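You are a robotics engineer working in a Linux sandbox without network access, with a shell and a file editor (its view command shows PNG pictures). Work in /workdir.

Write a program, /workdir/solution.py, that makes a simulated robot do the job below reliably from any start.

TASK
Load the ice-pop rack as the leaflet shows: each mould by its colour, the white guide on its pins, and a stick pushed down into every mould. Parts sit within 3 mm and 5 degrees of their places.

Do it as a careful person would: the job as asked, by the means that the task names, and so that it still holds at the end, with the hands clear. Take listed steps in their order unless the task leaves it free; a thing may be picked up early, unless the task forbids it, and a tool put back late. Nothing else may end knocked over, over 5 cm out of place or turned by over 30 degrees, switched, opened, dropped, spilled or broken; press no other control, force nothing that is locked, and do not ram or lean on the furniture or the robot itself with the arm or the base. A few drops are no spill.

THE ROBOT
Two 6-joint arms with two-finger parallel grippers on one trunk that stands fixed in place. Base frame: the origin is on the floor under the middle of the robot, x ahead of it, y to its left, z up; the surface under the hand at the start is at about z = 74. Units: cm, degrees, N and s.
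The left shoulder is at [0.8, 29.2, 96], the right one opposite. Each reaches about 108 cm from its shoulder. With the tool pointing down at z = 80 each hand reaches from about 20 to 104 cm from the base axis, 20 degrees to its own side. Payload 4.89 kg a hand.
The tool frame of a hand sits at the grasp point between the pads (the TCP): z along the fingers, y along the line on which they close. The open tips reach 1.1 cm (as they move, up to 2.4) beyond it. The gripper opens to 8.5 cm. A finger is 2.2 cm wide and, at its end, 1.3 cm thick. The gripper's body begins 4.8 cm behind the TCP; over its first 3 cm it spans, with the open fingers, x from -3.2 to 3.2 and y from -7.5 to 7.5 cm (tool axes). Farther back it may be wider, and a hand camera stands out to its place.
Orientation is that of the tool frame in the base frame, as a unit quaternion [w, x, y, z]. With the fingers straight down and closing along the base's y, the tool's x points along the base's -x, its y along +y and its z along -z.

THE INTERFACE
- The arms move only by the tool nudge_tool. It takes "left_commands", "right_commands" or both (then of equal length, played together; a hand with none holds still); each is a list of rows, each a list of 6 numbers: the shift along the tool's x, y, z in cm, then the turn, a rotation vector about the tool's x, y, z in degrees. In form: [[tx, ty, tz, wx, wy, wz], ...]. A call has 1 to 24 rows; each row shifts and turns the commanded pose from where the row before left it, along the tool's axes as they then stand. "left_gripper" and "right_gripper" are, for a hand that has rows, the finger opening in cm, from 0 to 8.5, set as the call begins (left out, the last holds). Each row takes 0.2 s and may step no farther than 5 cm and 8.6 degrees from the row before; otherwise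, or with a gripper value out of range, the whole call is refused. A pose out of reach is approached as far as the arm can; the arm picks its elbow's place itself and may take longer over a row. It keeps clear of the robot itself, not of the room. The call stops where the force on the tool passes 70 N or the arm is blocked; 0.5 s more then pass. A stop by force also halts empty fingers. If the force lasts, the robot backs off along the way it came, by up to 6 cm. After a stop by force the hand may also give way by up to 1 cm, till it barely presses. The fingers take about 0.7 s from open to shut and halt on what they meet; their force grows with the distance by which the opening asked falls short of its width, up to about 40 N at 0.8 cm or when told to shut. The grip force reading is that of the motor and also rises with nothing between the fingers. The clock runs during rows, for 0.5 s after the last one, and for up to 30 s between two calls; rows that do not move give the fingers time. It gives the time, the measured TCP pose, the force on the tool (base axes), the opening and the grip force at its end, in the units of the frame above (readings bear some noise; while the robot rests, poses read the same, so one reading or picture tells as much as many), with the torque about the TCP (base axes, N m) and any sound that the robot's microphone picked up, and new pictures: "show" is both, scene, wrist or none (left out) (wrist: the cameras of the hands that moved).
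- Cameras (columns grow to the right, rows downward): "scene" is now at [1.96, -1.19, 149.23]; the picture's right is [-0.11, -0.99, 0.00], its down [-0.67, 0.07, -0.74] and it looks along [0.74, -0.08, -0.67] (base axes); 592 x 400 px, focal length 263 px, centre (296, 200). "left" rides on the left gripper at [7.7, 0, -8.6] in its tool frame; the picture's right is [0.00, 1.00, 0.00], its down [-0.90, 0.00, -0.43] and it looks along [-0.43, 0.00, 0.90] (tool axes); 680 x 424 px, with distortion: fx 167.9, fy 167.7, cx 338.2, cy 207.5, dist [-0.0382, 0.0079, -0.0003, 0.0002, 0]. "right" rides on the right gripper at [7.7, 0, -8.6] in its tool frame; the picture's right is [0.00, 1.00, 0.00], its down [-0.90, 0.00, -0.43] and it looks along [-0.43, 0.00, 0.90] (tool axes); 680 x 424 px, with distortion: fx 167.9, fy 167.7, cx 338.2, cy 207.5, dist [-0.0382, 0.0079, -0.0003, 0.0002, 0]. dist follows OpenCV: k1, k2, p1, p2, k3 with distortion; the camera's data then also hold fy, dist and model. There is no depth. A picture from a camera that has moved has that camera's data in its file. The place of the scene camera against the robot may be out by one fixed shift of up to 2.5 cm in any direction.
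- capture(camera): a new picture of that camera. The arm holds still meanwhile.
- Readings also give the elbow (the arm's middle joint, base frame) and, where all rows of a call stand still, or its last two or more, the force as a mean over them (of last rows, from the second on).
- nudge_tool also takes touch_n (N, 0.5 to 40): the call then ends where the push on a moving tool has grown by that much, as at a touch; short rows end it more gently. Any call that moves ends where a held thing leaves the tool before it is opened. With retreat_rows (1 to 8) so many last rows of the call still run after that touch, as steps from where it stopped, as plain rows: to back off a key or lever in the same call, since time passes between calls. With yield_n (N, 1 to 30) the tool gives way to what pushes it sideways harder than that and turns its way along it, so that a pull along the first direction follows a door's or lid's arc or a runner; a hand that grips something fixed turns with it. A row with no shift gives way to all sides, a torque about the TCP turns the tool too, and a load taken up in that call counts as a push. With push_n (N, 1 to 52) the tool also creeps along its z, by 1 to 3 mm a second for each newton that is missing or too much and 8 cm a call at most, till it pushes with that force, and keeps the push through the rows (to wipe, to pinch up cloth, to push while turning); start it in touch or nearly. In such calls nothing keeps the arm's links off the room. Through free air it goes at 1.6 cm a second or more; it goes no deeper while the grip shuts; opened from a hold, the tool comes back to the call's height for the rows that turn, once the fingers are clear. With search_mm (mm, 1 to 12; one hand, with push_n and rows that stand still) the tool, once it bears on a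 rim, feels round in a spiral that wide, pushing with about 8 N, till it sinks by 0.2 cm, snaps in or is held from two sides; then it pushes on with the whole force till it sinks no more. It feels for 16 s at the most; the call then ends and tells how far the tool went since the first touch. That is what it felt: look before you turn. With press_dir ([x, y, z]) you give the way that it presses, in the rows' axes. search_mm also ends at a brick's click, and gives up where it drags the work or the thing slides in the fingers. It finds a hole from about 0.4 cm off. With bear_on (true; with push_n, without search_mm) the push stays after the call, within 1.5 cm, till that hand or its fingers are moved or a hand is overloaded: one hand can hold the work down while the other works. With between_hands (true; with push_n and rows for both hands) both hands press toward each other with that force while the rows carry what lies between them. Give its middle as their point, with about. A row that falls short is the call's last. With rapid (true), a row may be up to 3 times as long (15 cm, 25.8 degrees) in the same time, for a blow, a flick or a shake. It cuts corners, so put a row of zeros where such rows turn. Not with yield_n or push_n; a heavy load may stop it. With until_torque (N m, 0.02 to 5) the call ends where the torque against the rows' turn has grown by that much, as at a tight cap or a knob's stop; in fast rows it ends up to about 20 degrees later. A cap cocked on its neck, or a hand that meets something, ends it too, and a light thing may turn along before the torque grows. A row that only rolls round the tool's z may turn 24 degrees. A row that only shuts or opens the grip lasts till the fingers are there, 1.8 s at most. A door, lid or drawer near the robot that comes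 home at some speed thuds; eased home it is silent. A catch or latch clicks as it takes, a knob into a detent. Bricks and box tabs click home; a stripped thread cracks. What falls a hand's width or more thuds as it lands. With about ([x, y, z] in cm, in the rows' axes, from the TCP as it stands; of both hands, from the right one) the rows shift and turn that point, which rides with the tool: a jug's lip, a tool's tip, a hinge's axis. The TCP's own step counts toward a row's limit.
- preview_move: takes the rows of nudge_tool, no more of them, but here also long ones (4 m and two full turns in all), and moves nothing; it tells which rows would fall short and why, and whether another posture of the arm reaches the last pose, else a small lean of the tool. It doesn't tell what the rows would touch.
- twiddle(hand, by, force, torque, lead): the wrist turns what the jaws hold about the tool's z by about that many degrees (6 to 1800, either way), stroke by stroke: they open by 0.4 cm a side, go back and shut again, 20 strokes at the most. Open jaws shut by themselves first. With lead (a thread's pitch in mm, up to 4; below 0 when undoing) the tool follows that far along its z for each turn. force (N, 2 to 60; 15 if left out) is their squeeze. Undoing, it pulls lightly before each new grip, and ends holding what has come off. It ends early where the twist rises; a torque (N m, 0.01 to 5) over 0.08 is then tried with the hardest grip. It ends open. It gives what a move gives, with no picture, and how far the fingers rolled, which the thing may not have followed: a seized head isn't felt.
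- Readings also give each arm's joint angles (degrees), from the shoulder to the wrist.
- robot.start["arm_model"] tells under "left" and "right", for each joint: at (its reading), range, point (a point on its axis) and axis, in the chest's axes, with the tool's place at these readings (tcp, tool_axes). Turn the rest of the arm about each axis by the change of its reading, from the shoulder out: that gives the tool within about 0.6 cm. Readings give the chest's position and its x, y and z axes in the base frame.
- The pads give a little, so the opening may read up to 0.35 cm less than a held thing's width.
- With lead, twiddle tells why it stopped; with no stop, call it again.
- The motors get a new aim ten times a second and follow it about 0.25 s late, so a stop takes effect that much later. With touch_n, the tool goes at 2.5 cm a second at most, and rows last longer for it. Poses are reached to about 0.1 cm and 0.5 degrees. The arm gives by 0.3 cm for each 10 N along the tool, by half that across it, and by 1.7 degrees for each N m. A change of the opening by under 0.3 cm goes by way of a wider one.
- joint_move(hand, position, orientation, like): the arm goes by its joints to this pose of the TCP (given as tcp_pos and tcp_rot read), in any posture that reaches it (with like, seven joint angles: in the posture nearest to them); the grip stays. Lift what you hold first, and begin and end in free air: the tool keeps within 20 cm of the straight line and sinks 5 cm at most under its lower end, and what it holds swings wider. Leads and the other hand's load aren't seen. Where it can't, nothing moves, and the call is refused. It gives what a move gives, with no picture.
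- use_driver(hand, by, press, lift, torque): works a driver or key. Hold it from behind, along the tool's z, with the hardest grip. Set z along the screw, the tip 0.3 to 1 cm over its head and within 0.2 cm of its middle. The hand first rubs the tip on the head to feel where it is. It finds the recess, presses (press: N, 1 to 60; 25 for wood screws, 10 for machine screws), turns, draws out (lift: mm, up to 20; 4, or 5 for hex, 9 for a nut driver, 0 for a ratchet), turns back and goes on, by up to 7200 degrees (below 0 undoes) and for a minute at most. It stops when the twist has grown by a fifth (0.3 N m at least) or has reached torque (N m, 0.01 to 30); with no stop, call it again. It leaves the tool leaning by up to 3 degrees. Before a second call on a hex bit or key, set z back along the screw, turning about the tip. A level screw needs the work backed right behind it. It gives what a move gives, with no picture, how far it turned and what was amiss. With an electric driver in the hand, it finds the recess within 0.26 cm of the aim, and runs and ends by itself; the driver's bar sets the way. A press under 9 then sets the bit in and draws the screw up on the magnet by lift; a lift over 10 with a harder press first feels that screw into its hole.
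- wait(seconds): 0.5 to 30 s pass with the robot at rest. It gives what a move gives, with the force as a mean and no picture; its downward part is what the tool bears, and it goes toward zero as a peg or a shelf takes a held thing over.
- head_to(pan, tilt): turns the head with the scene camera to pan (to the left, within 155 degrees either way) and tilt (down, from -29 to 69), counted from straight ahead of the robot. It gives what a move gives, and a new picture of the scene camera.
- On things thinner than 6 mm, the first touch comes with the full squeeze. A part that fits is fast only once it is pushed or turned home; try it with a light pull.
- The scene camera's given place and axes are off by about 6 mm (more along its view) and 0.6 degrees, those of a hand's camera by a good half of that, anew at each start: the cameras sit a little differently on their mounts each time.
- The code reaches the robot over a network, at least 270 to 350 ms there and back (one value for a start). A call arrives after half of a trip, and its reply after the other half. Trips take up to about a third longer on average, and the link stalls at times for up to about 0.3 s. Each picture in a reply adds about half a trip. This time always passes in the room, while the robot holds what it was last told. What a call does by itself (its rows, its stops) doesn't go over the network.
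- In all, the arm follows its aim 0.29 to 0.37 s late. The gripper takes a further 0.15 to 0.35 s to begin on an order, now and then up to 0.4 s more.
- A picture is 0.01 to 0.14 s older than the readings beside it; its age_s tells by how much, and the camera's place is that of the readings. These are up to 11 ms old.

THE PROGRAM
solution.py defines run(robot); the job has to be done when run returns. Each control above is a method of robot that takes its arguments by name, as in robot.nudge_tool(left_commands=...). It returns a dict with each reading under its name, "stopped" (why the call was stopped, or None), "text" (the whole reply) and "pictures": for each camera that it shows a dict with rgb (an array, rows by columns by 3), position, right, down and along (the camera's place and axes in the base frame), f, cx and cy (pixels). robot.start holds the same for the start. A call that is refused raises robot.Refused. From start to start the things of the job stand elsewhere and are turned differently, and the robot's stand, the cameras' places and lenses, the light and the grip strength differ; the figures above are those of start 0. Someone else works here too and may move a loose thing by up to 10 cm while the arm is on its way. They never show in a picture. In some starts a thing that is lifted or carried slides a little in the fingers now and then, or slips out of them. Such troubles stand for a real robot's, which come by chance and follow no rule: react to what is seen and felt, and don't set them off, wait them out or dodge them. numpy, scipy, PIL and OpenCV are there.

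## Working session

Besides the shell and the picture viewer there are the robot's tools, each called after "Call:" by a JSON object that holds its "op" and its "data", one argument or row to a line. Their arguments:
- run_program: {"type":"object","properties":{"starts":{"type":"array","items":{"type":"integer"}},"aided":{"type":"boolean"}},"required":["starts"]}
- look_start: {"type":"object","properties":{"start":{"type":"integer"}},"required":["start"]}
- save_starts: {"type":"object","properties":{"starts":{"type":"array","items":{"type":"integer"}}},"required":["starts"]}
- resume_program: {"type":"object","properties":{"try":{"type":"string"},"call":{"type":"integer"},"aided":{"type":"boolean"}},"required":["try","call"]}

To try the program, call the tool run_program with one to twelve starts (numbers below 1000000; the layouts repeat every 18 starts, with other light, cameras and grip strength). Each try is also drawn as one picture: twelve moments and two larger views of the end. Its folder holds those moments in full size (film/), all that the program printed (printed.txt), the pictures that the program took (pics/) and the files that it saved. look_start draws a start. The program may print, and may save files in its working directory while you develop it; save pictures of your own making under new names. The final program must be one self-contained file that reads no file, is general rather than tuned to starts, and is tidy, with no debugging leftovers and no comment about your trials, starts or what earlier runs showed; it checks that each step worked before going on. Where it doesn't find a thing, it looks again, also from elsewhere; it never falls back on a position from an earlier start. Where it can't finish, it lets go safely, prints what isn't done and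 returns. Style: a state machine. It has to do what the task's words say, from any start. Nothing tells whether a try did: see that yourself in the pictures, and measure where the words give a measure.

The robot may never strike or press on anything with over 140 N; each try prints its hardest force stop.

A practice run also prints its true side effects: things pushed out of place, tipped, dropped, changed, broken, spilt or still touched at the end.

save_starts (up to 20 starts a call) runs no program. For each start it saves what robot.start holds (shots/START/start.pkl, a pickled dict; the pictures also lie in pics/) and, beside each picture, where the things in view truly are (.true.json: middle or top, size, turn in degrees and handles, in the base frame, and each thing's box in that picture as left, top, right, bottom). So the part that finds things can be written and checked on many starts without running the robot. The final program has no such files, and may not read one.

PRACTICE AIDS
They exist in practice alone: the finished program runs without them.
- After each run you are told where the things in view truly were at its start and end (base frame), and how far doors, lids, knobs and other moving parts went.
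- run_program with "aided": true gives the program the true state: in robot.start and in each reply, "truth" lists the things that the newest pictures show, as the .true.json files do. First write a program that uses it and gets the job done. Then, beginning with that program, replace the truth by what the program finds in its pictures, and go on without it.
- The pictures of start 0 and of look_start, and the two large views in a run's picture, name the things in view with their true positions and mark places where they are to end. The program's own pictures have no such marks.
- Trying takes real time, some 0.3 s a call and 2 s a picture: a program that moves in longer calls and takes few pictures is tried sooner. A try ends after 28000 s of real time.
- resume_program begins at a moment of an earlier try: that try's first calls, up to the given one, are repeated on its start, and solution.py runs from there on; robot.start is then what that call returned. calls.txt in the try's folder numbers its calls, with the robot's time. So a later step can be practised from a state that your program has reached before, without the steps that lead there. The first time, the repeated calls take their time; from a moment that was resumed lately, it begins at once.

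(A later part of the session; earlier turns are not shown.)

```bash
cd /workdir && cat src/32_edges.py src/34_table.py
```

```text
# ---------------------------------------------------------------------------------- edges

ANY, COLOUR, DARK_INSIDE, BROWN_INSIDE, VIVID_INSIDE, WHITE_INSIDE, WHITE_OUTSIDE, WHITE_LINE, DARK_LINE = range(9)


@dataclass
class Edges:
    """Points on a thing's edges, with the edge's direction, its outward side and its look.

    A point shows while the cosine of its outward side to the eye's bearing is within facing.
    """
    points: np.ndarray
    along: np.ndarray
    outward: np.ndarray
    looks: np.ndarray
    facing: np.ndarray

    def __add__(self, other):
        return Edges(*(np.concatenate(pair) for pair in zip(vars(self).values(), vars(other).values())))

    def at(self, pose):
        return replace(self, points=pose(self.points), along=self.along @ pose.R.T, outward=self.outward @ pose.R.T)

    def only(self, least, most):
        """These edges as part of an outline, which depends on where it is seen from."""
        return replace(self, facing=np.tile([least, most], (len(self.points), 1)))


def level_edges(points, outward, centres, z, look):
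    points = np.array([[x + a, y + b, z] for x, y in centres for a, b in points])
    outward = unit(np.tile(np.c_[outward, np.zeros(len(outward))], (len(centres), 1)))
    return Edges(points, np.cross(outward, UP), outward, np.full(len(points), look), None).only(-2, 2)


def oblong(size, z, look, counts, centres=((0, 0),), span=0.8):
    """The straight sides of rectangles; counts are the points on a long and on a short side."""
    points, outward = [], []
    for axis, side in itertools.product((0, 1), (-1, 1)):
        for t in np.linspace(-span, span, counts[axis]) if counts[axis] > 1 else [0] * counts[axis]:
            points.append(np.roll([t, side], axis) * np.array(size[:2]) / 2)
            outward.append(np.roll([0, side], axis))
    return level_edges(points, outward, centres, z, look)


def oval(size, z, look, count, centres=((0, 0),), power=2):
    """Ellipses or, with a higher power, their squarer kin; the points are evenly spread."""
    angles, half = np.linspace(0, 2 * np.pi, 400), np.array(size[:2]) / 2
    circle = np.c_[np.cos(angles), np.sin(angles)]
    curve = circle / (np.abs(circle) ** power).sum(1, keepdims=True) ** (1 / power)
    way = np.r_[0, np.linalg.norm(np.diff(curve * half, axis=0), axis=1).cumsum()]
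    curve = curve[np.searchsorted(way, np.arange(count) * way[-1] / count)]
    return level_edges(curve * half, np.sign(curve) * np.abs(curve) ** (power - 1) / half, centres, z, look)


def block_outline(size, look):
    """The outline of a block, as seen from above."""
    return (oblong(size, size[2], look, (22, 14), span=0.92).only(-1, -0.02)
            + oblong(size, 0, look, (22, 14), span=0.92).only(0.02, 1))


MOUNT_SPREAD = (0.25, 0.25, 0.45, 0.4, 0.4, 0.4)
LABELS = tuple(itertools.product(COLUMNS, (-LABEL_Y, LABEL_Y)))
TOP = {"rack": 5.97, "mould": 9.5, "guide": 0.6, "holder": 2.5, "tray": 2.5}
BLOCKS = ("holder", "tray")
SOCKET = (1.55, 0.75)
RIM = oval((5.07, 2.27), TOP["mould"], WHITE_LINE, 32, power=4)
RIM_CLOSE_UP = (oval((4.86, 2.06), 9.52, WHITE_OUTSIDE, 48, power=4)
                + oval(SIZE["mould"], RIM_FOOT, WHITE_INSIDE, 48, power=4).only(0.5, 1)
                + oblong(SOCKET, 9.33, DARK_INSIDE, (0, 4), span=0.5))
EDGES = {
    "rack": (oblong((2.42, 5.07), TOP["rack"], ANY, (2, 4), PLACES, 0.6)
             + oblong((4.4, 1.58), TOP["rack"], COLOUR, (4, 1), LABELS, 0.7)
             + oblong(SIZE["rack"], TOP["rack"], ANY, (0, 10), span=0.9)),
    "mould": RIM + oblong(SOCKET, 9.33, DARK_INSIDE, (3, 2), span=0.5),
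    "guide": (oblong(SIZE["guide"], TOP["guide"], WHITE_INSIDE, (24, 14), span=0.92)
              + oblong((0, 1.2), 0.35, DARK_INSIDE, (1, 0), PLACES) + oblong((0, 1.2), 0.35, DARK_LINE, (0, 2), PLACES, 0.4)),
    "holder": block_outline(SIZE["holder"], BROWN_INSIDE),
    "tray": block_outline(SIZE["tray"], COLOUR),
}
CLOSE_EDGES = {**EDGES, "mould": RIM_CLOSE_UP}
HELD_EDGES = {**EDGES, "mould": RIM_CLOSE_UP + oval(MOULD_FOOT, 0, VIVID_INSIDE, 72, power=4).only(0.5, 1)}


@dataclass
class Sighting:
    """Where a view shows points of a thing's edges, as lines through pixels.

    runs tells along which of the thing's axes each edge runs; sought counts those in view by axis.
    """
    view: View
    points: np.ndarray
    pixels: np.ndarray
    normals: np.ndarray
    runs: np.ndarray
    sought: np.ndarray

    def linearise(self, pose):
        """The misses in pixels, and their slopes by the thing's pose and by the camera's."""
        relative = self.view.eye.inverse() @ pose
        local = relative(self.points)
        probes = self.view.camera.pixels(local + 0.01 * np.eye(4, 3, -1)[:, None])
        misses = ((probes - self.pixels) * self.normals).sum(2)
        by_local = (misses[1:] - misses[0]).T / 0.01
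        by_point = by_local @ relative.R
        return (misses[0], np.c_[by_point, np.radians(np.cross(self.points, by_point))],
                -np.c_[by_local, np.radians(np.cross(local, by_local))])


def edge_responses(profiles):
    """For colour profiles across edges, with four samples to a pixel: how much each look fits."""
    slope = 4 * ndimage.gaussian_filter1d(profiles, 2.5, axis=1, order=1)
    whiteness = profiles[..., 1:].min(2)
    whitening = 6 * ndimage.gaussian_filter1d(whiteness, 2.5, axis=1, order=1)
    strength = np.linalg.norm(slope, axis=2)
    browning = ndimage.gaussian_filter1d(np.log((profiles[..., 0] + 10) / (profiles[..., 1] + 10)), 8, axis=1, order=1)
    return np.stack([
        strength,
        np.linalg.norm(slope - slope.mean(2, keepdims=True), axis=2),
        slope.sum(2) / 1.7,
        np.clip(-200 * browning - 0.3, 0, 1) * (strength + np.maximum((slope / (profiles + 20)) @ (-130, 150, 0), 0)),
        -500 * ndimage.gaussian_filter1d(np.ptp(profiles, axis=2) / (profiles.max(2) + 30), 2.5, axis=1, order=1),
        -whitening,
        whitening,
        -40 * ndimage.gaussian_filter1d(whiteness, 3.5, axis=1, order=2),
        40 * ndimage.gaussian_filter1d(profiles.mean(2), 4.5, axis=1, order=2),
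    ])


def sight(view, edges, pose, reach, boxes=None):
    """Seek each edge that should be in view, up to reach (cm) from where the pose has it."""
    placed = edges.at(pose)
    pixels = view.project(placed.points)
    along = unit(view.project(placed.points + 0.01 * placed.along) - pixels)
    normals = along[:, ::-1] * [-1, 1]
    scale = ((view.project(placed.points + 0.01 * placed.outward) - pixels) * normals).sum(1) / 0.01
    normals *= np.where(scale < 0, -1, 1)[:, None]
    limits = np.clip(reach * np.abs(scale), 1.2, 12)
    offsets = np.arange(-4 * math.ceil(limits.max() + 2), 4 * math.ceil(limits.max() + 2) + 1) / 4
    lines = pixels[:, None] + offsets[:, None] * normals[:, None]
    profiles = sum(view.colours(lines + side * along[:, None]) for side in (-0.8, 0, 0.8)) / 3
    index = np.arange(len(pixels))
    response = edge_responses(profiles)[edges.looks, index]
    before, here, after = response[:, :-2], response[:, 1:-1], response[:, 2:]
    nearness = np.abs(offsets[1:-1]) / limits[:, None]
    peaks = (here >= before) & (here > after) & (nearness <= 1) & view.clear(lines)[:, 1:-1]
    merit = np.where(peaks, here * (1 - 0.4 * nearness ** 2), 0)
    best = merit.argmax(1)
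    a, b, c = before[index, best], here[index, best], after[index, best]
    found = offsets[best + 1] + (a - c) / np.minimum(a - 2 * b + c, -1e-6) / 8
    facing = (unit((pose.inverse()(view.eye.p) - edges.points) * [1, 1, 0]) * edges.outward).sum(1)
    sought = (view.sees(placed.points, boxes) & (np.abs(scale) > 2.0)
              & (facing >= edges.facing[:, 0]) & (facing <= edges.facing[:, 1]))
    good, runs = sought & (merit[index, best] > 5), np.eye(3)[np.abs(edges.along).argmax(1)]
    pixels += found[:, None] * normals
    return Sighting(view, edges.points[good], pixels[good], normals[good], runs[good], runs[sought].sum(0))


@dataclass
class Fit:
    """A pose to be fitted to edges. It may leave its start by about spread, about the pivot."""
    edges: Edges
    start: Pose
    spread: tuple
    boxes: Boxes = None
    pivot: np.ndarray = field(default_factory=lambda: np.zeros(3))
    change: np.ndarray = field(default_factory=lambda: np.zeros(6))
    sought: int = 0
    support: float = 0.0

    @property
    def pose(self):
        return self.start.varied(self.change, self.pivot)

    def slopes(self, by_pose):
        return np.c_[by_pose[:, :3], by_pose[:, 3:] - np.radians(np.cross(self.pivot, by_pose[:, :3]))]

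    def rate(self, sightings):
        """The support is the share of the edges that are found, less where those of one direction fail."""
        sought = sum((s.sought for s in sightings), np.zeros(3))
        found = sum(((np.abs(s.linearise(self.pose)[0]) < 0.9) @ s.runs for s in sightings), np.zeros(3))
        self.sought = int(sought.sum())
        share = found.sum() / max(self.sought, 1)
        self.support = float(min(share, 2 * ((found + 3 * share) / (sought + 3)).min()))


def adjust(fits, views, reach, cameras=(), rounds=5):
    """Fit poses, and the mounts of the given cameras, to the edges that the views show."""
    unknowns = [fit.change for fit in fits] + [camera.error for camera in cameras]
    spread = np.concatenate([fit.spread for fit in fits] + [MOUNT_SPREAD] * len(cameras))
    stiffness = 1 / np.maximum(spread, 1e-4) ** 2
    for width in np.geomspace(reach, 0.12, rounds):
        sightings = [(k, sight(view, fit.edges, fit.pose, width, fit.boxes))
                     for k, fit in enumerate(fits) for view in views]
        for _ in range(3):
            matrix, pull = np.diag(stiffness), stiffness * np.concatenate(unknowns)
            for k, sighting in sightings:
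                misses, by_pose, by_camera = sighting.linearise(fits[k].pose)
                slopes, index = fits[k].slopes(by_pose), 6 * k + np.arange(6)
                if sighting.view.camera in cameras:
                    slopes = np.c_[slopes, by_camera]
                    index = np.r_[index, 6 * (len(fits) + cameras.index(sighting.view.camera)) + np.arange(6)]
                weighted = slopes.T * 2 / (1 + (misses / (0.25 + 2 * width)) ** 2)
                matrix[np.ix_(index, index)] += weighted @ slopes
                pull[index] += weighted @ misses
            for unknown, step in zip(unknowns, np.linalg.solve(matrix, pull).reshape(-1, 6)):
                unknown -= step
    for k, fit in enumerate(fits):
        fit.rate([sighting for index, sighting in sightings if index == k])


# ------------------------------------------------------------------------- finding things

def hsv(colours):
    """Hue in degrees from -180 to 180, saturation and value."""
    values = cv2.cvtColor(np.float32(colours).reshape(-1, 1, 3) / 255, cv2.COLOR_RGB2HSV).reshape(colours.shape)
    return wrap(values[..., 0]), values[..., 1], values[..., 2]


def tint(kind, image):
    """A measure that is greater by 1 or more inside the top of such a thing than round it."""
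    if kind == "mould":
        return -np.log(image.sum(2) + 40) / 0.35
    hue, saturation, value = hsv(image)
    if kind == "holder":
        return 1.0 * ((hue > 6) & (hue < 28) & (saturation > 0.45) & (value < 0.75))
    if kind == "tray":
        return 1.0 * ((hue < -120) & (saturation > 0.25))
    return 2.5 * ((saturation < 0.25) & (value > 0.4))


def edge_field(image):
    """The image's edges as doubled directions, of length 1 at the most."""
    slope = (cv2.Sobel(image, -1, 0, 1) + 1j * cv2.Sobel(image, -1, 1, 0)) / 8
    return ndimage.gaussian_filter((slope ** 2).sum(2) / ((np.abs(slope) ** 2).sum(2) + 6.0 ** 2), 0.7)


def stencil(grid, points, values):
    """The transform of values that are spread at points round the origin, for correlating."""
    image = np.zeros((len(grid.xs), len(grid.ys)), np.complex64)
    np.add.at(image, tuple(np.round(points[:, :2] / grid.cell).astype(int).T), values)
    return np.conj(fft.fft2(image)) / len(points)


def scan(kind, views, grid, foot):
    """How well the top of that kind of thing fits the views, for each yaw and cell."""
    points, size = grid.points(foot + TOP[kind]), np.array(SIZE[kind][:2])
    layers = []
    for view in views:
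        pixels = view.project(points)
        image, clear = cv2.GaussianBlur(view.colours(pixels), (0, 0), 0.7), view.clear(pixels)
        seen = cv2.blur(clear.astype(np.float32), (round(size[1] / grid.cell),) * 2)
        layers.append((fft.fft2(np.complex64(edge_field(image) * clear)), fft.fft2(np.float32(tint(kind, image))),
                       np.float32(np.minimum(view.sharpness(points), 7)) * seen ** 2))
    if kind == "mould":
        edges, yaws = RIM, np.arange(0, 180, 15)
        rings = [oval(ring, 0, ANY, 24) for ring in ((0.9, 0.2), (3.4, 1.6))]
    else:
        edges, yaws = EDGES[kind], np.arange(0, 180, 6 if kind in BLOCKS else 3)
        rings = [oblong(ring, 0, ANY, (30, 20)) for ring in (size - 1.5, size + 4)]
    slack = np.ones((2 * round(0.5 / grid.cell) + 1,) * 2, np.uint8)
    scores = np.zeros((len(yaws),) + points.shape[:2], np.float32)
    for k, yaw in enumerate(yaws):
        placed, inner, outer = (e.at(upright(0, 0, 0, yaw)) for e in [edges] + rings)
        outline = stencil(grid, placed.points, (placed.outward @ [1, 1j, 0]) ** 2)
        contrast = stencil(grid, inner.points, 1) - stencil(grid, outer.points, 1)
        for lines, tints, weight in layers:
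            score = np.clip(fft.ifft2(tints * contrast).real, 0, 1)
            if kind not in BLOCKS:
                score *= np.maximum(fft.ifft2(lines * outline).real, 0)
            scores[k] += weight * (0.8 * cv2.dilate(score, slack) + 0.2 * score)
    return yaws, scores / (sum(layer[2] for layer in layers) + 2)


def candidates(kind, views, middle, radius, foot, count):
    """The likeliest poses of that kind of thing near a point, best first."""
    cell = 0.2 if kind == "mould" else 1 / 3
    half = [cell * fft.next_fast_len(round(2 * (r + SIZE[kind][0] / 2) / cell)) / 2 for r in radius]
    grid = Grid(np.subtract(middle[:2], half), np.add(middle[:2], half) - cell / 2, cell)
    yaws, scores = scan(kind, views, grid, foot)
    best = scores.max(0) * (np.abs(grid.xs - middle[0]) <= radius[0])[:, None] * (np.abs(grid.ys - middle[1]) <= radius[1])
    found = []
    while len(found) < count and best.max() > 0.1:
        i, j = np.unravel_index(best.argmax(), best.shape)
        found.append(upright(grid.xs[i], grid.ys[j], foot, yaws[scores[:, i, j].argmax()]))
        best[np.hypot(grid.xs[:, None] - grid.xs[i], grid.ys - grid.ys[j]) < 2.4] = 0
    return found

# ----------------------------------------------------------------------------- the table

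def wood_mask(colours, chosen):
    """Which of the chosen colours are the table's wood."""
    hue, saturation, value = hsv(colours)
    wood = (chosen & (hue > 26) & (hue < np.where(value > 0.97, 62, 50)) & (saturation > 0.25) & (saturation < 0.7)
            & (value > np.where(saturation > 0.42, 0.25, 0.5)))
    return wood & (saturation > 0.7 * np.median(saturation[wood])) if wood.any() else wood


class Table:
    """A map of the table's top: its edges, the wall at its right and the things of other jobs."""

    def __init__(self, views, things):
        self.grid = grid = Grid((36, -90), (130, 64), 0.5)
        points = grid.points(TABLE_Z)
        known = Boxes([Box(b.pose, b.half + 0.5) for thing in things for b in thing.boxes()])
        pictured, seen, wood = np.zeros((3,) + points.shape[:2], int)
        for view in views:
            pixels = view.project(points)
            clear = view.clear(pixels) & (view.sharpness(points) > 1.0)
            pictured += clear
            clear[clear] = ~known.hide(view.eye.p, points[clear])
            seen += clear
            wood += wood_mask(view.colours(pixels), clear)
        bare = wood > seen / 3
        top = np.zeros(bare.shape, np.uint8)
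        wide = np.argwhere(ndimage.binary_opening(bare, np.ones((7, 7))))
        cv2.fillConvexPoly(top, cv2.convexHull(np.int32(wide[:, ::-1])), 1)
        rows = top.sum(1) > top.sum(1).max() / 2
        self.wall = np.median(grid.ys[top[rows].argmax(1)]) - 1.2
        strange = ~bare & (top.cumsum(0) > 3) & (grid.ys > self.wall + 4) & ((seen > 0) | (pictured == 0))
        strange = ndimage.binary_opening(strange, np.ones((4, 4)))
        strange[-1] = True
        self._from_strangers = np.float32(ndimage.distance_transform_edt(~strange) * grid.cell)
        self._from_edges = np.float32(ndimage.distance_transform_edt(top) * grid.cell)

    def from_strangers(self, points):
        return self.grid.read(self._from_strangers, points)

    def from_edges(self, points):
        return self.grid.read(self._from_edges, points)

    def is_ours(self, points):
        """Which points lie over the table, and clear of the things of other jobs."""
        return (self.from_edges(points) > 0) & (self.from_strangers(points) > 2.5)
```

```bash
cd /workdir && cat src/35_fallen.py src/35_sticks.py src/36_world.py
```

```text
# --------------------------------------------------------------- things that lie anyhow

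def likeness(kind, flavour_hue, rgb, no_table):
    """For each pixel, from -1 to 1: how much it looks like that kind of thing.

    Colours are judged against the table's wood, from which a stick differs only by being paler.
    """
    image = cv2.GaussianBlur(np.float32(rgb), (0, 0), 0.7)
    hue, saturation, value = hsv(image)
    glaring = value > 0.97
    wood = wood_mask(image, ~glaring)
    wood_hue, wood_saturation = (np.median(x[wood]) for x in (hue, saturation)) if wood.any() else (33, 0.47)
    vivid = saturation / wood_saturation
    if kind == "mould":
        off = np.abs(wrap(hue - flavour_hue)) - 60 * np.maximum(0, 0.4 - value) - 10 * glaring
        margins = [(14 - off) / 4, (vivid - np.where(np.abs(hue - wood_hue - 2) < 10, 1.4, 0.6)) / 0.15]
    elif kind == "stick":
        margins = [(np.where(no_table, 1.4, 0.92) - vivid) / 0.15, (vivid - np.where(glaring, 0.22, 0.38)) / 0.15,
                   (hue - wood_hue + np.where(no_table, 7, 4)) / 4, (66 - hue) / 4]
    else:
        margins = [(0.22 - saturation) / 0.05, (value - 0.45) / 0.1]
    return cv2.morphologyEx(np.float32(np.clip(np.min(margins, 0), -1, 1)), cv2.MORPH_OPEN, np.ones((3, 3)))


class Clue:
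    """What a view tells of a sought thing. Known things hide it; their outlines and lookalikes tell nothing."""

    def __init__(self, view, kind, flavour_hue, known, alike, plain):
        self.view, self.eye = view, view.eye
        rays = view.camera.rays() @ self.eye.R.T
        known, alike, plain = (cv2.resize(np.float32(boxes.ranges(self.eye.p, rays.reshape(-1, 3))).reshape(rays.shape[:2]),
                                          view.camera.size, interpolation=cv2.INTER_NEAREST) for boxes in (known, alike, plain))
        like = likeness(kind, flavour_hue, view.rgb, plain < FAR)
        outlines = cv2.morphologyEx(np.uint8(plain < FAR), cv2.MORPH_GRADIENT, np.ones((7, 7))) > 0
        explained = (alike < np.minimum(known + 0.1, FAR)) | (outlines & (kind == "stick"))
        self.like, self.ranges = np.where(explained, np.minimum(like, 0), like), np.where(view.blind, 0, known + 0.4)
        _, saturation, value = hsv(view.rgb)
        self.white = np.clip(np.minimum((0.42 - saturation) / 0.15, (value - 0.5) / 0.15), -1, 1)

    def read(self, points, white=False):
        """The likeness or the whiteness at points, nought where they are hidden, and which of them aren't."""
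        local = self.eye.inverse()(points)
        pixels = self.view.camera.pixels(local)
        seen = np.linalg.norm(local, axis=-1) < remap(self.ranges, pixels, cv2.INTER_NEAREST)
        return seen * remap(self.white if white else self.like, pixels, cv2.INTER_LINEAR), seen


CORNERS = {kind: block(Pose(), SIZE[kind]).lattice(2) for kind in ("stick", "guide")}
CORNERS["mould"] = (oval(MOULD_FOOT, 0, ANY, 16, power=4) + oval(SIZE["mould"], RIM_FOOT, ANY, 16, power=4)).points
RIM_BAND = oval(SIZE["mould"], 9.32, ANY, 20, power=4)


def contour(corners, eyes, count=40):
    """For each eye, evenly spread points on a convex thing's outline, and their outward sides."""
    ahead = unit(eyes)
    across = unit(np.cross(ahead, (0.5, 0.9, 0.1)))
    plane = np.stack([across, np.cross(ahead, across)], 2)
    flat = corners @ plane / (np.linalg.norm(eyes, axis=1)[:, None] - ahead @ corners.T)[..., None]
    bearings = np.linspace(0, 2 * np.pi, 25)
    hull = corners[(flat @ [np.cos(bearings), np.sin(bearings)]).argmax(1)]
    sides = np.diff(hull, axis=1)
    lengths = np.linalg.norm(sides @ plane, axis=2)
    ends = lengths.cumsum(1)
    spots = ends[:, -1:] * (np.arange(count) + 0.5) / count
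    index = np.arange(len(eyes))[:, None], (spots[..., None] > ends[:, None]).sum(2)
    points = hull[:, 1:][index] - sides[index] * ((ends[index] - spots) / lengths[index])[..., None]
    return points, unit(np.cross(sides[index], eyes[:, None] - points))


def evidence(kind, clues, middles, axes):
    """For each clue and pose: how much of the thing's outline shows there, and how much of it should."""
    half, shown, seen = SIZE[kind][2] / 2 * UP, [], []
    for clue in clues:
        eyes = ((clue.eye.p - middles)[:, None] @ axes)[:, 0]
        points, outward = contour(CORNERS[kind] - half, eyes)
        probes = [points - 0.25 * outward, points + 0.25 * outward, points * (0.4, 0.4, 0.8)]
        (inner, visible), (outer, _), (core, _) = (clue.read(middles[:, None] + p @ axes.transpose(0, 2, 1)) for p in probes)
        shown.append((0.65 * inner + (0.35 * core - 0.6 * outer) * visible).mean(1))
        seen.append(visible.mean(1))
        if kind == "mould":
            rim = clue.read(middles[:, None] + (RIM_BAND.points - half) @ axes.transpose(0, 2, 1), white=True)[0]
            shown[-1] += 0.4 * (rim * (unit(eyes - half) @ RIM_BAND.outward.T > 0.2)).mean(1)
    return np.array(shown), np.array(seen)


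def merit(kind, clues, middles, axes):
    """The evidence, less that of the best clue, which alone tells no depth; lying flat is likelier."""
    shown = evidence(kind, clues, middles, axes)[0]
    askew = np.sqrt(np.maximum(1 - np.abs(axes[:, 2]).max(1), 0))
    return shown.sum(0) - 0.7 * shown.max(0) - 0.15 * len(clues) * np.minimum(askew, 0.2)


def climb(kind, clues, middles, axes, rng):
    """Improve poses by random steps, dropping the poorer ones on the way; gives the best one."""
    size = np.array(SIZE[kind])
    spread = np.r_[0.3 + size / 12, [1.5 / np.delete(size, k).max() for k in range(3)]]
    for left in np.geomspace(len(middles), 1, 30).round().astype(int):
        count = 400 // len(middles)
        steps = rng.normal(size=(len(middles), count, 6)) * spread * 0.03 ** rng.random((len(middles), count, 1))
        steps *= (rng.random(steps.shape) < 0.6) & (np.arange(count) > 0)[:, None]
        tried = ((middles[:, None] + steps[..., :3] @ axes.transpose(0, 2, 1)).reshape(-1, 3),
                 axes.repeat(count, 0) @ Rotation.from_rotvec(steps[..., 3:].reshape(-1, 3)).as_matrix())
        merits = merit(kind, clues, *tried).reshape(-1, count)
        kept = np.argsort(-merits.max(1))[:left]
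        middles, axes = (each[kept * count + merits[kept].argmax(1)] for each in tried)
    return middles[0], axes[0]


def laid(headings, leans, rolls):
    return Rotation.from_euler("ZYZ", np.c_[headings, leans, rolls], degrees=True).as_matrix()


def locate(kind, clues, table, middle, radius):
    """The pose over the table, near a point, in which the clues show a thing best."""
    rng, (cell, count) = np.random.default_rng(0), (0.35, 30000) if kind == "stick" else (0.8, 6000)
    grid = Grid(np.subtract(middle[:2], radius), np.add(middle[:2], radius), cell)
    points = np.array([grid.points(TABLE_Z + z) for z in np.arange(0.1, 18, cell)])
    likely = sum(clue.read(points)[0] for clue in clues) / len(clues) * table.is_ours(points[0])
    weights = np.maximum(likely, 1e-3).ravel() ** 3.0
    middles = points.reshape(-1, 3)[rng.choice(weights.size, count, p=weights / weights.sum())]
    leans = np.where(rng.random(count) < 0.5, rng.choice((0, 90), count), rng.uniform(0, 180, count))
    axes = laid(rng.uniform(0, 360, count), leans, rng.choice((0, 90, 90), count))
    best = np.argsort(-merit(kind, clues, middles, axes))[:60]
    middle, axes = climb(kind, clues, middles[best], axes[best], rng)
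    heading = math.degrees(math.atan2(axes[1, 2], axes[0, 2]))
    others = np.array(list(itertools.product((heading, heading + 180), (45, 70, 90, 120), (0, 90))))
    axes = np.vstack([[axes, axes @ turn([180, 0, 0])], laid(*others.T)])
    middle, axes = climb(kind, clues, np.tile(middle, (len(axes), 1)), axes, rng)
    if kind != "mould" and axes[2, 2] < 0:
        axes = axes @ turn([180, 0, 0])
    if kind == "stick" and axes[2, 2] < 0.9:
        axes = axes @ turn_z(-math.degrees(math.atan2(axes[2, 0], axes[2, 1])))
    return Pose(middle, axes) @ Pose(-SIZE[kind][2] / 2 * UP)


def plainness(kind, clues, pose):
    """How plainly the clues show a thing at a pose (1.6 at the most), and how many full sights of it they give."""
    shown, seen = evidence(kind, clues, pose(SIZE[kind][2] / 2 * UP)[None], pose.R[None])
    return float(shown.sum() / (seen.sum() + 0.05)), float(seen.sum())

# -------------------------------------------------------------------------------- sticks

def tip_offset(view, pose, pad_axis):
    """How far the tip of a held stick shows from where its pose has it, across the line of sight.

    The tip has to stand against the bare white of the guide. None where it doesn't show.
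    """
    width, step = np.abs(pad_axis) @ SIZE["stick"], 0.04
    radius = (sum(SIZE["stick"][:2]) - width) / 2
    sight_line = unit(pose(radius * UP) - view.eye.p)
    side = pose.R @ pad_axis
    side = unit(side - sight_line * (side @ sight_line))
    up = np.cross(sight_line, side)
    up *= np.sign(up @ pose.R[:, 2])
    ups, sides = np.arange(-2.0, 2.4, step), np.arange(-1.6, 1.6 + step / 2, step)
    pixels = view.project(pose(radius * UP) + (ups[:, None, None] - radius) * up + sides[:, None] * side)
    darkness = -np.log(view.colours(pixels)[..., 2] + 20)
    band, flank = max(3, round(width / step)), round((width / 2 + 0.25) / step)
    middle, beside = (ndimage.uniform_filter1d(darkness, size, axis=1) for size in (band, 4))
    ridge = middle - np.maximum(np.roll(beside, flank, 1), np.roll(beside, -flank, 1))
    total = np.cumsum(ridge * view.clear(pixels), 0)
    body, first, before, beyond = ((np.roll(total, -n, 0) - total) / n for n in (22, 8, -8, -12))
    score = (np.minimum(body, body - beyond) + (first - before) / 2) * (np.abs(ups) < 1.45)[:, None] * (np.abs(sides) < 0.5)
    i, j = np.unravel_index(score.argmax(), score.shape)
    return (ups[i] + step / 2) * up + sides[j] * side if score[i, j] > 0.15 else None

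# ----------------------------------------------------------------------------- the world

WORK_MIDDLE, WORK_RADIUS = (82.0, -10.0), (34.0, 56.0)
SURE = 0.6                # the share of a thing's edges that has to be found
PLAIN = {"mould": 0.9, "stick": 0.48}      # how plainly a thing has to show where it lies
LEAST_SOUGHT = 16         # a view with fewer edge points of a thing tells nothing of it


def mean_hue(views, points, boxes):
    """The hue at some points; washed-out pictures count for little."""
    total = np.zeros(3)
    for view in views:
        colours = view.colours(view.project(points))
        chroma = colours - colours.min(1, keepdims=True)
        weight = view.sees(points, boxes) * view.sharpness(points) * np.where(colours.max(1) < 250, 1, 0.05)
        total += (weight * hsv(colours)[1] ** 2) @ chroma
    return float(hsv(255 * unit(total)[None])[0][0])


class World:
    """Where the things are, kept up to date from pictures."""

    def __init__(self):
        self.rack, self.guide, self.holder, self.tray = (Thing(k) for k in ("rack", "guide", "holder", "tray"))
        self.moulds = []
        self.sticks = [Thing("stick", upright(x, y, HOLDER_FLOOR, 90), self.holder) for x, y in HOLDER_PLACES]
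        self.table = None
        self.missing = {}
        self.columns, self.hues = {}, {}

    def things(self, without=()):
        return [thing for thing in [self.rack, self.guide, self.holder, self.tray] + self.moulds + self.sticks
                if thing.root.local is not None and thing not in without]

    def boxes(self, without=(), extra=()):
        return Boxes([box for thing in self.things(without) for box in thing.boxes()] + list(extra))

    def fit_of(self, thing, pose, slack, rise=0.0, models=EDGES):
        """A fit of a thing that stands on the table or in the tray."""
        edges = models["guide"].at(self.guide.local) if thing is self.guide.carrier else models[thing.kind]
        riders = [other for other in [self.guide] + self.moulds + self.sticks if other.carrier is thing]
        extra = [box for rider in riders for box in rider.boxes(pose @ rider.local)]
        return Fit(edges, pose, (slack, slack, rise, 0, 0, 10 * slack), self.boxes([thing] + riders, extra))

    def confirm(self, thing, pose, views):
        """The pose refined and the share of its edges that the views show, each view by itself."""
        fits = [self.fit_of(thing, pose, 2.0, rise=0.4) for _ in views]
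        for fit, view in zip(fits, views):
            adjust([fit], [view], 2.0 if thing.kind in BLOCKS else 0.8)
        fits = [fit for fit in fits if fit.sought >= LEAST_SOUGHT]
        if not fits:
            return pose, 0.0
        best = max(fits, key=lambda fit: fit.support ** 2 * fit.sought)
        found = best.pose.raised(pose.p[2] - best.pose.p[2])
        return found, np.average([fit.support for fit in fits], weights=[fit.sought ** 2 for fit in fits])

    def find(self, thing, views, middle=WORK_MIDDLE, radius=WORK_RADIUS):
        """Look for a thing that stands upright, round a point; True where it was found."""
        if thing.kind == "stick":
            return self.find_in_slot(thing, views)
        rivals = [other for other in self.things([thing]) if (other.kind in PLAIN) == (thing.kind in PLAIN)]
        taken = Boxes([box for other in rivals for box in other.boxes()])
        kind, foot = ("guide", GUIDE_SEAT) if thing is self.guide.carrier else (thing.kind, 0.0)
        poses = [pose.raised(-foot) for pose in candidates(kind, views, middle, radius, TABLE_Z + foot, 3 + len(rivals))]
        return self._accept_upright(thing, [pose for pose in poses if taken.distance(pose([UP]))[0] > 0.8], views)

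    def _accept_upright(self, thing, poses, views):
        for pose, support in sorted((self.confirm(thing, self._grounded(thing, pose), views) for pose in poses),
                                    key=lambda found: -found[1]):
            if support > SURE and self._has_flavour(thing, pose, views):
                last = self.missing.get(thing, pose)
                thing.put(min(both_ways(pose), key=lambda way: abs(wrap(way.yaw - last.yaw))))
                return True
        return False

    def _grounded(self, thing, pose):
        """The pose stood upright under its top, on the table or, a mould, in the rack or the tray there."""
        floors = [(self.rack, MOULD_SEAT), (self.tray, TRAY_FLOOR)] if thing.kind == "mould" else []
        top = pose(SIZE[thing.kind][2] * UP)
        floor = max((height for other, height in floors if other.pose
                     and (np.abs(other.pose.inverse()(top)[:2]) < np.array(SIZE[other.kind][:2]) / 2).all()), default=0)
        return upright(*top[:2], TABLE_Z + floor, pose.yaw)

    def clues(self, thing, views, without=()):
        others = self.things([thing, *without])
        alike = [t for t in others if t.name == thing.name or (thing.flavour == "mamey" and t is self.holder)]
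        plain = [t for t in others if t in (self.guide, self.holder, self.tray)]
        boxes = [Boxes([Box(box.pose, box.half + grow) for t in things for box in t.boxes()])
                 for things, grow in ((others, 0), (alike, 0.3), (plain, 0))]
        return [Clue(view, thing.kind, self.hues.get(thing.flavour), *boxes) for view in views]

    def guess(self, thing, views, middle, radius):
        """The likeliest pose, round a point, of a thing that may have fallen."""
        return locate(thing.kind, self.clues(thing, views), self.table, middle, radius)

    def accept(self, thing, pose, views):
        """Take a guessed pose where the views bear it out; True if so."""
        if thing is self.guide:
            fit = Fit(EDGES["guide"], pose, (1, 1, 1, 5, 5, 5), self.boxes([thing]))
            adjust([fit], views, 1.0)
            thing.put(fit.pose if fit.support > 0.45 else None)
        elif pose.lean < 6 and pose.p[2] < TABLE_Z + 1.5 and thing.kind == "mould":
            self._accept_upright(thing, [pose], views)
        elif not (pose.lean < 12 and thing.kind == "stick" and self.find_in_slot(thing, views, least=0.1)):
            shows, sights = plainness(thing.kind, self.clues(thing, views), pose)
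            if shows > PLAIN[thing.kind] and sights > 2.8 and self._can_rest(thing, pose):
                thing.put(self._rested(thing, pose))
        return thing.pose is not None

    def _can_rest(self, thing, pose):
        """Whether a pose lies over this job's part of the table, and neither under it nor in the air."""
        middle, balls = pose([SIZE[thing.kind][2] / 2 * UP]), thing.boxes(pose)[0].balls()
        gaps = np.minimum(self.boxes([thing]).distance(balls[:, :3]), balls[:, 2] - TABLE_Z) - balls[:, 3]
        borne = balls[gaps < 0.9, :3] @ pose.R[:, 2]
        return self.table.is_ours(middle)[0] and middle[0, 2] > TABLE_Z - 0.6 and len(borne) > 0 and np.ptp(borne) > 2.5

    def _rested(self, thing, pose):
        """The pose raised out of the table, and out of a known thing where a little rise does that."""
        corners, boxes = pose(CORNERS[thing.kind]), self.boxes([thing])
        rises = max(0, TABLE_Z - corners[:, 2].min()) + np.arange(0, 0.65, 0.05)
        return pose.raised(next((by for by in rises if boxes.distance(corners + by * UP).min() > -0.05), rises[0]))

    def find_in_slot(self, stick, views, least=0.4):
        """Look for a stick in the free slots. One in the rack counts as loose, since it hasn't been pushed down."""
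        carriers = [carrier for carrier in (self.holder, self.guide.carrier) if carrier and carrier.pose]
        clues = self.clues(stick, views)
        found = [(*plainness("stick", clues, seat.pose), seat) for carrier in carriers for seat in self.seats(stick, carrier)]
        shows, _, seat = max((each for each in found if each[1] > 1), key=lambda each: each[0], default=(0, 0, None))
        if shows > least:
            stick.put(seat.pose, self.holder if seat.carrier is self.holder else None)
        return shows > least

    def sticks_not_seen(self, views):
        """The sticks that the views don't show where they should be."""
        clues = self.clues(self.sticks[0], views, self.sticks)
        return [stick for stick in self.sticks if plainness("stick", clues, stick.pose)[0] < 0.3]

    def _has_flavour(self, thing, pose, views):
        if not thing.flavour:
            return True
        hue = self._hue_of(thing, pose, views)
        return min(self.hues, key=lambda flavour: abs(self.hues[flavour] - hue)) == thing.flavour

    def _hue_of(self, mould, pose, views):
        return mean_hue(views, pose(oval((3.6, 1.5), TOP["mould"], ANY, 16).points), self.boxes([mould]))

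    def find_missing(self, views):
        """Look all over for what hasn't been found yet; True where nothing is missing."""
        for thing in (self.rack, self.guide, self.holder):
            if thing.pose is None:
                self.find(thing, views)
        if len(self.moulds) < len(PLACES):
            for pose in candidates("mould", views, WORK_MIDDLE, WORK_RADIUS, TABLE_Z + TRAY_FLOOR / 2, 14):
                if len(self.moulds) < len(PLACES) and all(np.linalg.norm(pose.p - m.pose.p) > 2 for m in self.moulds):
                    pose, support = self.confirm(Thing("mould"), pose, views)
                    self.moulds += [Thing("mould", pose)] if support > SURE else []
        if self.tray.pose is None:
            self.find(self.tray, views)
        return len(self.moulds) == len(PLACES) and all(t.pose is not None for t in (self.rack, self.guide, self.holder))

    def calibrate(self, views, cameras):
        """Fit the cameras' mounts and all things together; forget what that doesn't bear out."""
        things = [thing for thing in self.things() if thing.carrier is None]
        for reach in (1.0, 0.7):
            fits = [self.fit_of(t, t.pose, 1.0, rise=0.3 * (t.kind == "mould")) for t in things]
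            adjust(fits, views, reach, cameras)
            for thing, fit in zip(things, fits):
                thing.put(fit.pose)
        for thing, fit in zip(things, fits):
            thing.put(fit.pose if fit.support > 0.45 else None)
        self.moulds = [mould for mould in self.moulds if mould.pose is not None]

    def read_colours(self, views):
        """Tell the moulds' and the labels' flavours by the order of their hues."""
        hues = {mould: self._hue_of(mould, mould.pose, views) for mould in self.moulds}
        for rank, mould in enumerate(sorted(hues, key=hues.get)):
            mould.flavour = FLAVOURS_BY_HUE[rank // len(ROWS)]
        self.hues = {f: np.mean([hues[m] for m in hues if m.flavour == f]) for f in FLAVOURS_BY_HUE}
        labels = {x: self.rack.pose(oblong((3.6, 1.1), TOP["rack"], ANY, (6, 2), [(x, -LABEL_Y), (x, LABEL_Y)]).points)
                  for x in COLUMNS}
        boxes = self.boxes([self.rack])
        self.columns = dict(zip(FLAVOURS_BY_HUE, sorted(COLUMNS, key=lambda x: mean_hue(views, labels[x], boxes))))

    def forget(self, thing):
        self.missing[thing] = thing.pose or self.missing[thing]
        thing.put(None)

    def track(self, thing, view, least=0.5):
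        """Refit a thing, or what carries it; None where the view can't tell, else whether it is there."""
        thing = thing.root
        if thing.kind in PLAIN and thing.pose.lean > 1:
            shows, sights = plainness(thing.kind, self.clues(thing, [view]), thing.pose)
            return shows > 0 if sights > 0.4 else None
        if thing.kind not in EDGES:
            return None
        fit = self.fit_of(thing, thing.pose, 0.5, models=CLOSE_EDGES)
        adjust([fit], [view], 0.6)
        if fit.sought < max(LEAST_SOUGHT, len(fit.edges.points) / 4):
            return None
        if fit.support > least:
            thing.put(fit.pose)
        return bool(fit.support > least)

    def track_held(self, thing, view, grasp):
        """Refit a mould or the guide between the pads, where it may slide and swing."""
        across = np.abs(grasp.tool.R[:, 1]) > 0.7
        spread, pivot = np.r_[np.where(across, 0.1, 0.5), np.where(across, 4.0, 0.7)], grasp.grip * UP

        def best(pose, shifts, turns):
            fits = [Fit(HELD_EDGES[thing.kind], pose.varied(np.r_[shift, angles], pivot), spread, pivot=pivot)
                    for shift in shifts for angles in turns]
            for each in fits:
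                adjust([each], [view], 0.3, rounds=3)
            return max(fits, key=lambda each: each.support * each.sought ** 0.3)

        still = [np.zeros(3)]
        slides = [a * np.cross(across, UP) - b * UP for a in np.linspace(-0.8, 0.8, 5) for b in np.linspace(-0.8, 2.4, 9)]
        swings = [a * across for a in range(-21, 22, 3)] + [a * UP for a in range(-8, 9, 2)]
        fit = other = best(thing.pose, still, still)
        for shifts, turns in ((slides, still), (still, swings), (slides, still)):
            if other.support < 0.88:
                other = best(thing.pose if other.support < 0.4 else other.pose, shifts, turns)
                explains_as_much = fit.support < 0.6 or other.support * other.sought > 0.9 * fit.support * fit.sought
                fit = other if other.support > fit.support + 0.06 and explains_as_much else fit
        if fit.support > 0.55:
            thing.put(fit.pose, thing.carrier)
        return fit.support > 0.55

    def track_tip(self, stick, view, grasp):
        """Refit a stick between the pads by its tip: a shift across the pads, a swing along them."""
        pose, across = stick.pose, np.abs(grasp.tool.R[:, 1]).round()
        offset = tip_offset(view, pose, across)
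        if offset is not None:
            offset, sight_line = pose.R.T @ offset, pose.inverse()(view.eye.p)
            shift = offset - sight_line * offset[2] / sight_line[2]
            swing = np.degrees(np.cross(shift * (1 - across), UP)) / grasp.grip
            stick.put(pose.varied(np.r_[shift * across, swing], grasp.grip * UP), stick.carrier)
        return offset is not None

    def stands(self, thing, view):
        """Whether a thing that was just put down is upright in its place; None where the view can't tell."""
        if thing.kind == "stick":
            return None
        fit = Fit(CLOSE_EDGES[thing.kind], thing.pose, (0.5, 0.5, 0.5, 2, 2, 3), self.boxes([thing]))
        adjust([fit], [view], 0.6)
        if fit.sought < LEAST_SOUGHT:
            return None
        return bool(fit.support > 0.5 and (np.abs(fit.change[:3]) < (0.7, 0.7, 1.2)).all())

    # ---- the job

    def seats(self, thing, carrier):
        """The free places for a thing in the rack or the holder, the farthest first."""
        if thing is self.guide:
            return [Thing("place", upright(0, 0, GUIDE_SEAT, 0), carrier)]
        height, kin = (MOULD_SEAT, self.moulds) if thing.kind == "mould" else (STICK_SEAT, self.sticks)
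        places, height = (HOLDER_PLACES, HOLDER_FLOOR) if carrier is self.holder else (PLACES, height)
        taken = [other.local.p for other in kin if other.carrier is carrier]
        seats = [Thing("place", upright(x, y, height, 90), carrier) for x, y in places
                 if all(np.linalg.norm(p[:2] - (x, y)) > 2 for p in taken)
                 and (thing.kind == "stick" or x == self.columns[thing.flavour])]
        loose = Boxes([box for other in self.things([thing]) if other.kind in PLAIN and other.carrier is None
                       for box in other.boxes()])
        seats = [seat for seat in seats if loose.distance(block(seat.pose, np.add(SIZE[thing.kind], 4 * UP)).balls()[:, :3]).min()
                 > SIZE[thing.kind][1] / 2 + 0.2]
        return sorted(seats, key=lambda seat: (-seat.local.p[1] * carrier.pose.R[0, 1], seat.pose.p[1]))

    def steps_left(self):
        """The leaflet's steps, each with the things that aren't in the rack yet."""
        steps = [[m for m in self.moulds if m.flavour in step] for step in LEAFLET_STEPS] + [[self.guide], self.sticks]
        steps = [[thing for thing in step if thing.carrier is not self.rack] for step in steps]
        return [step for step in steps if step]
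```

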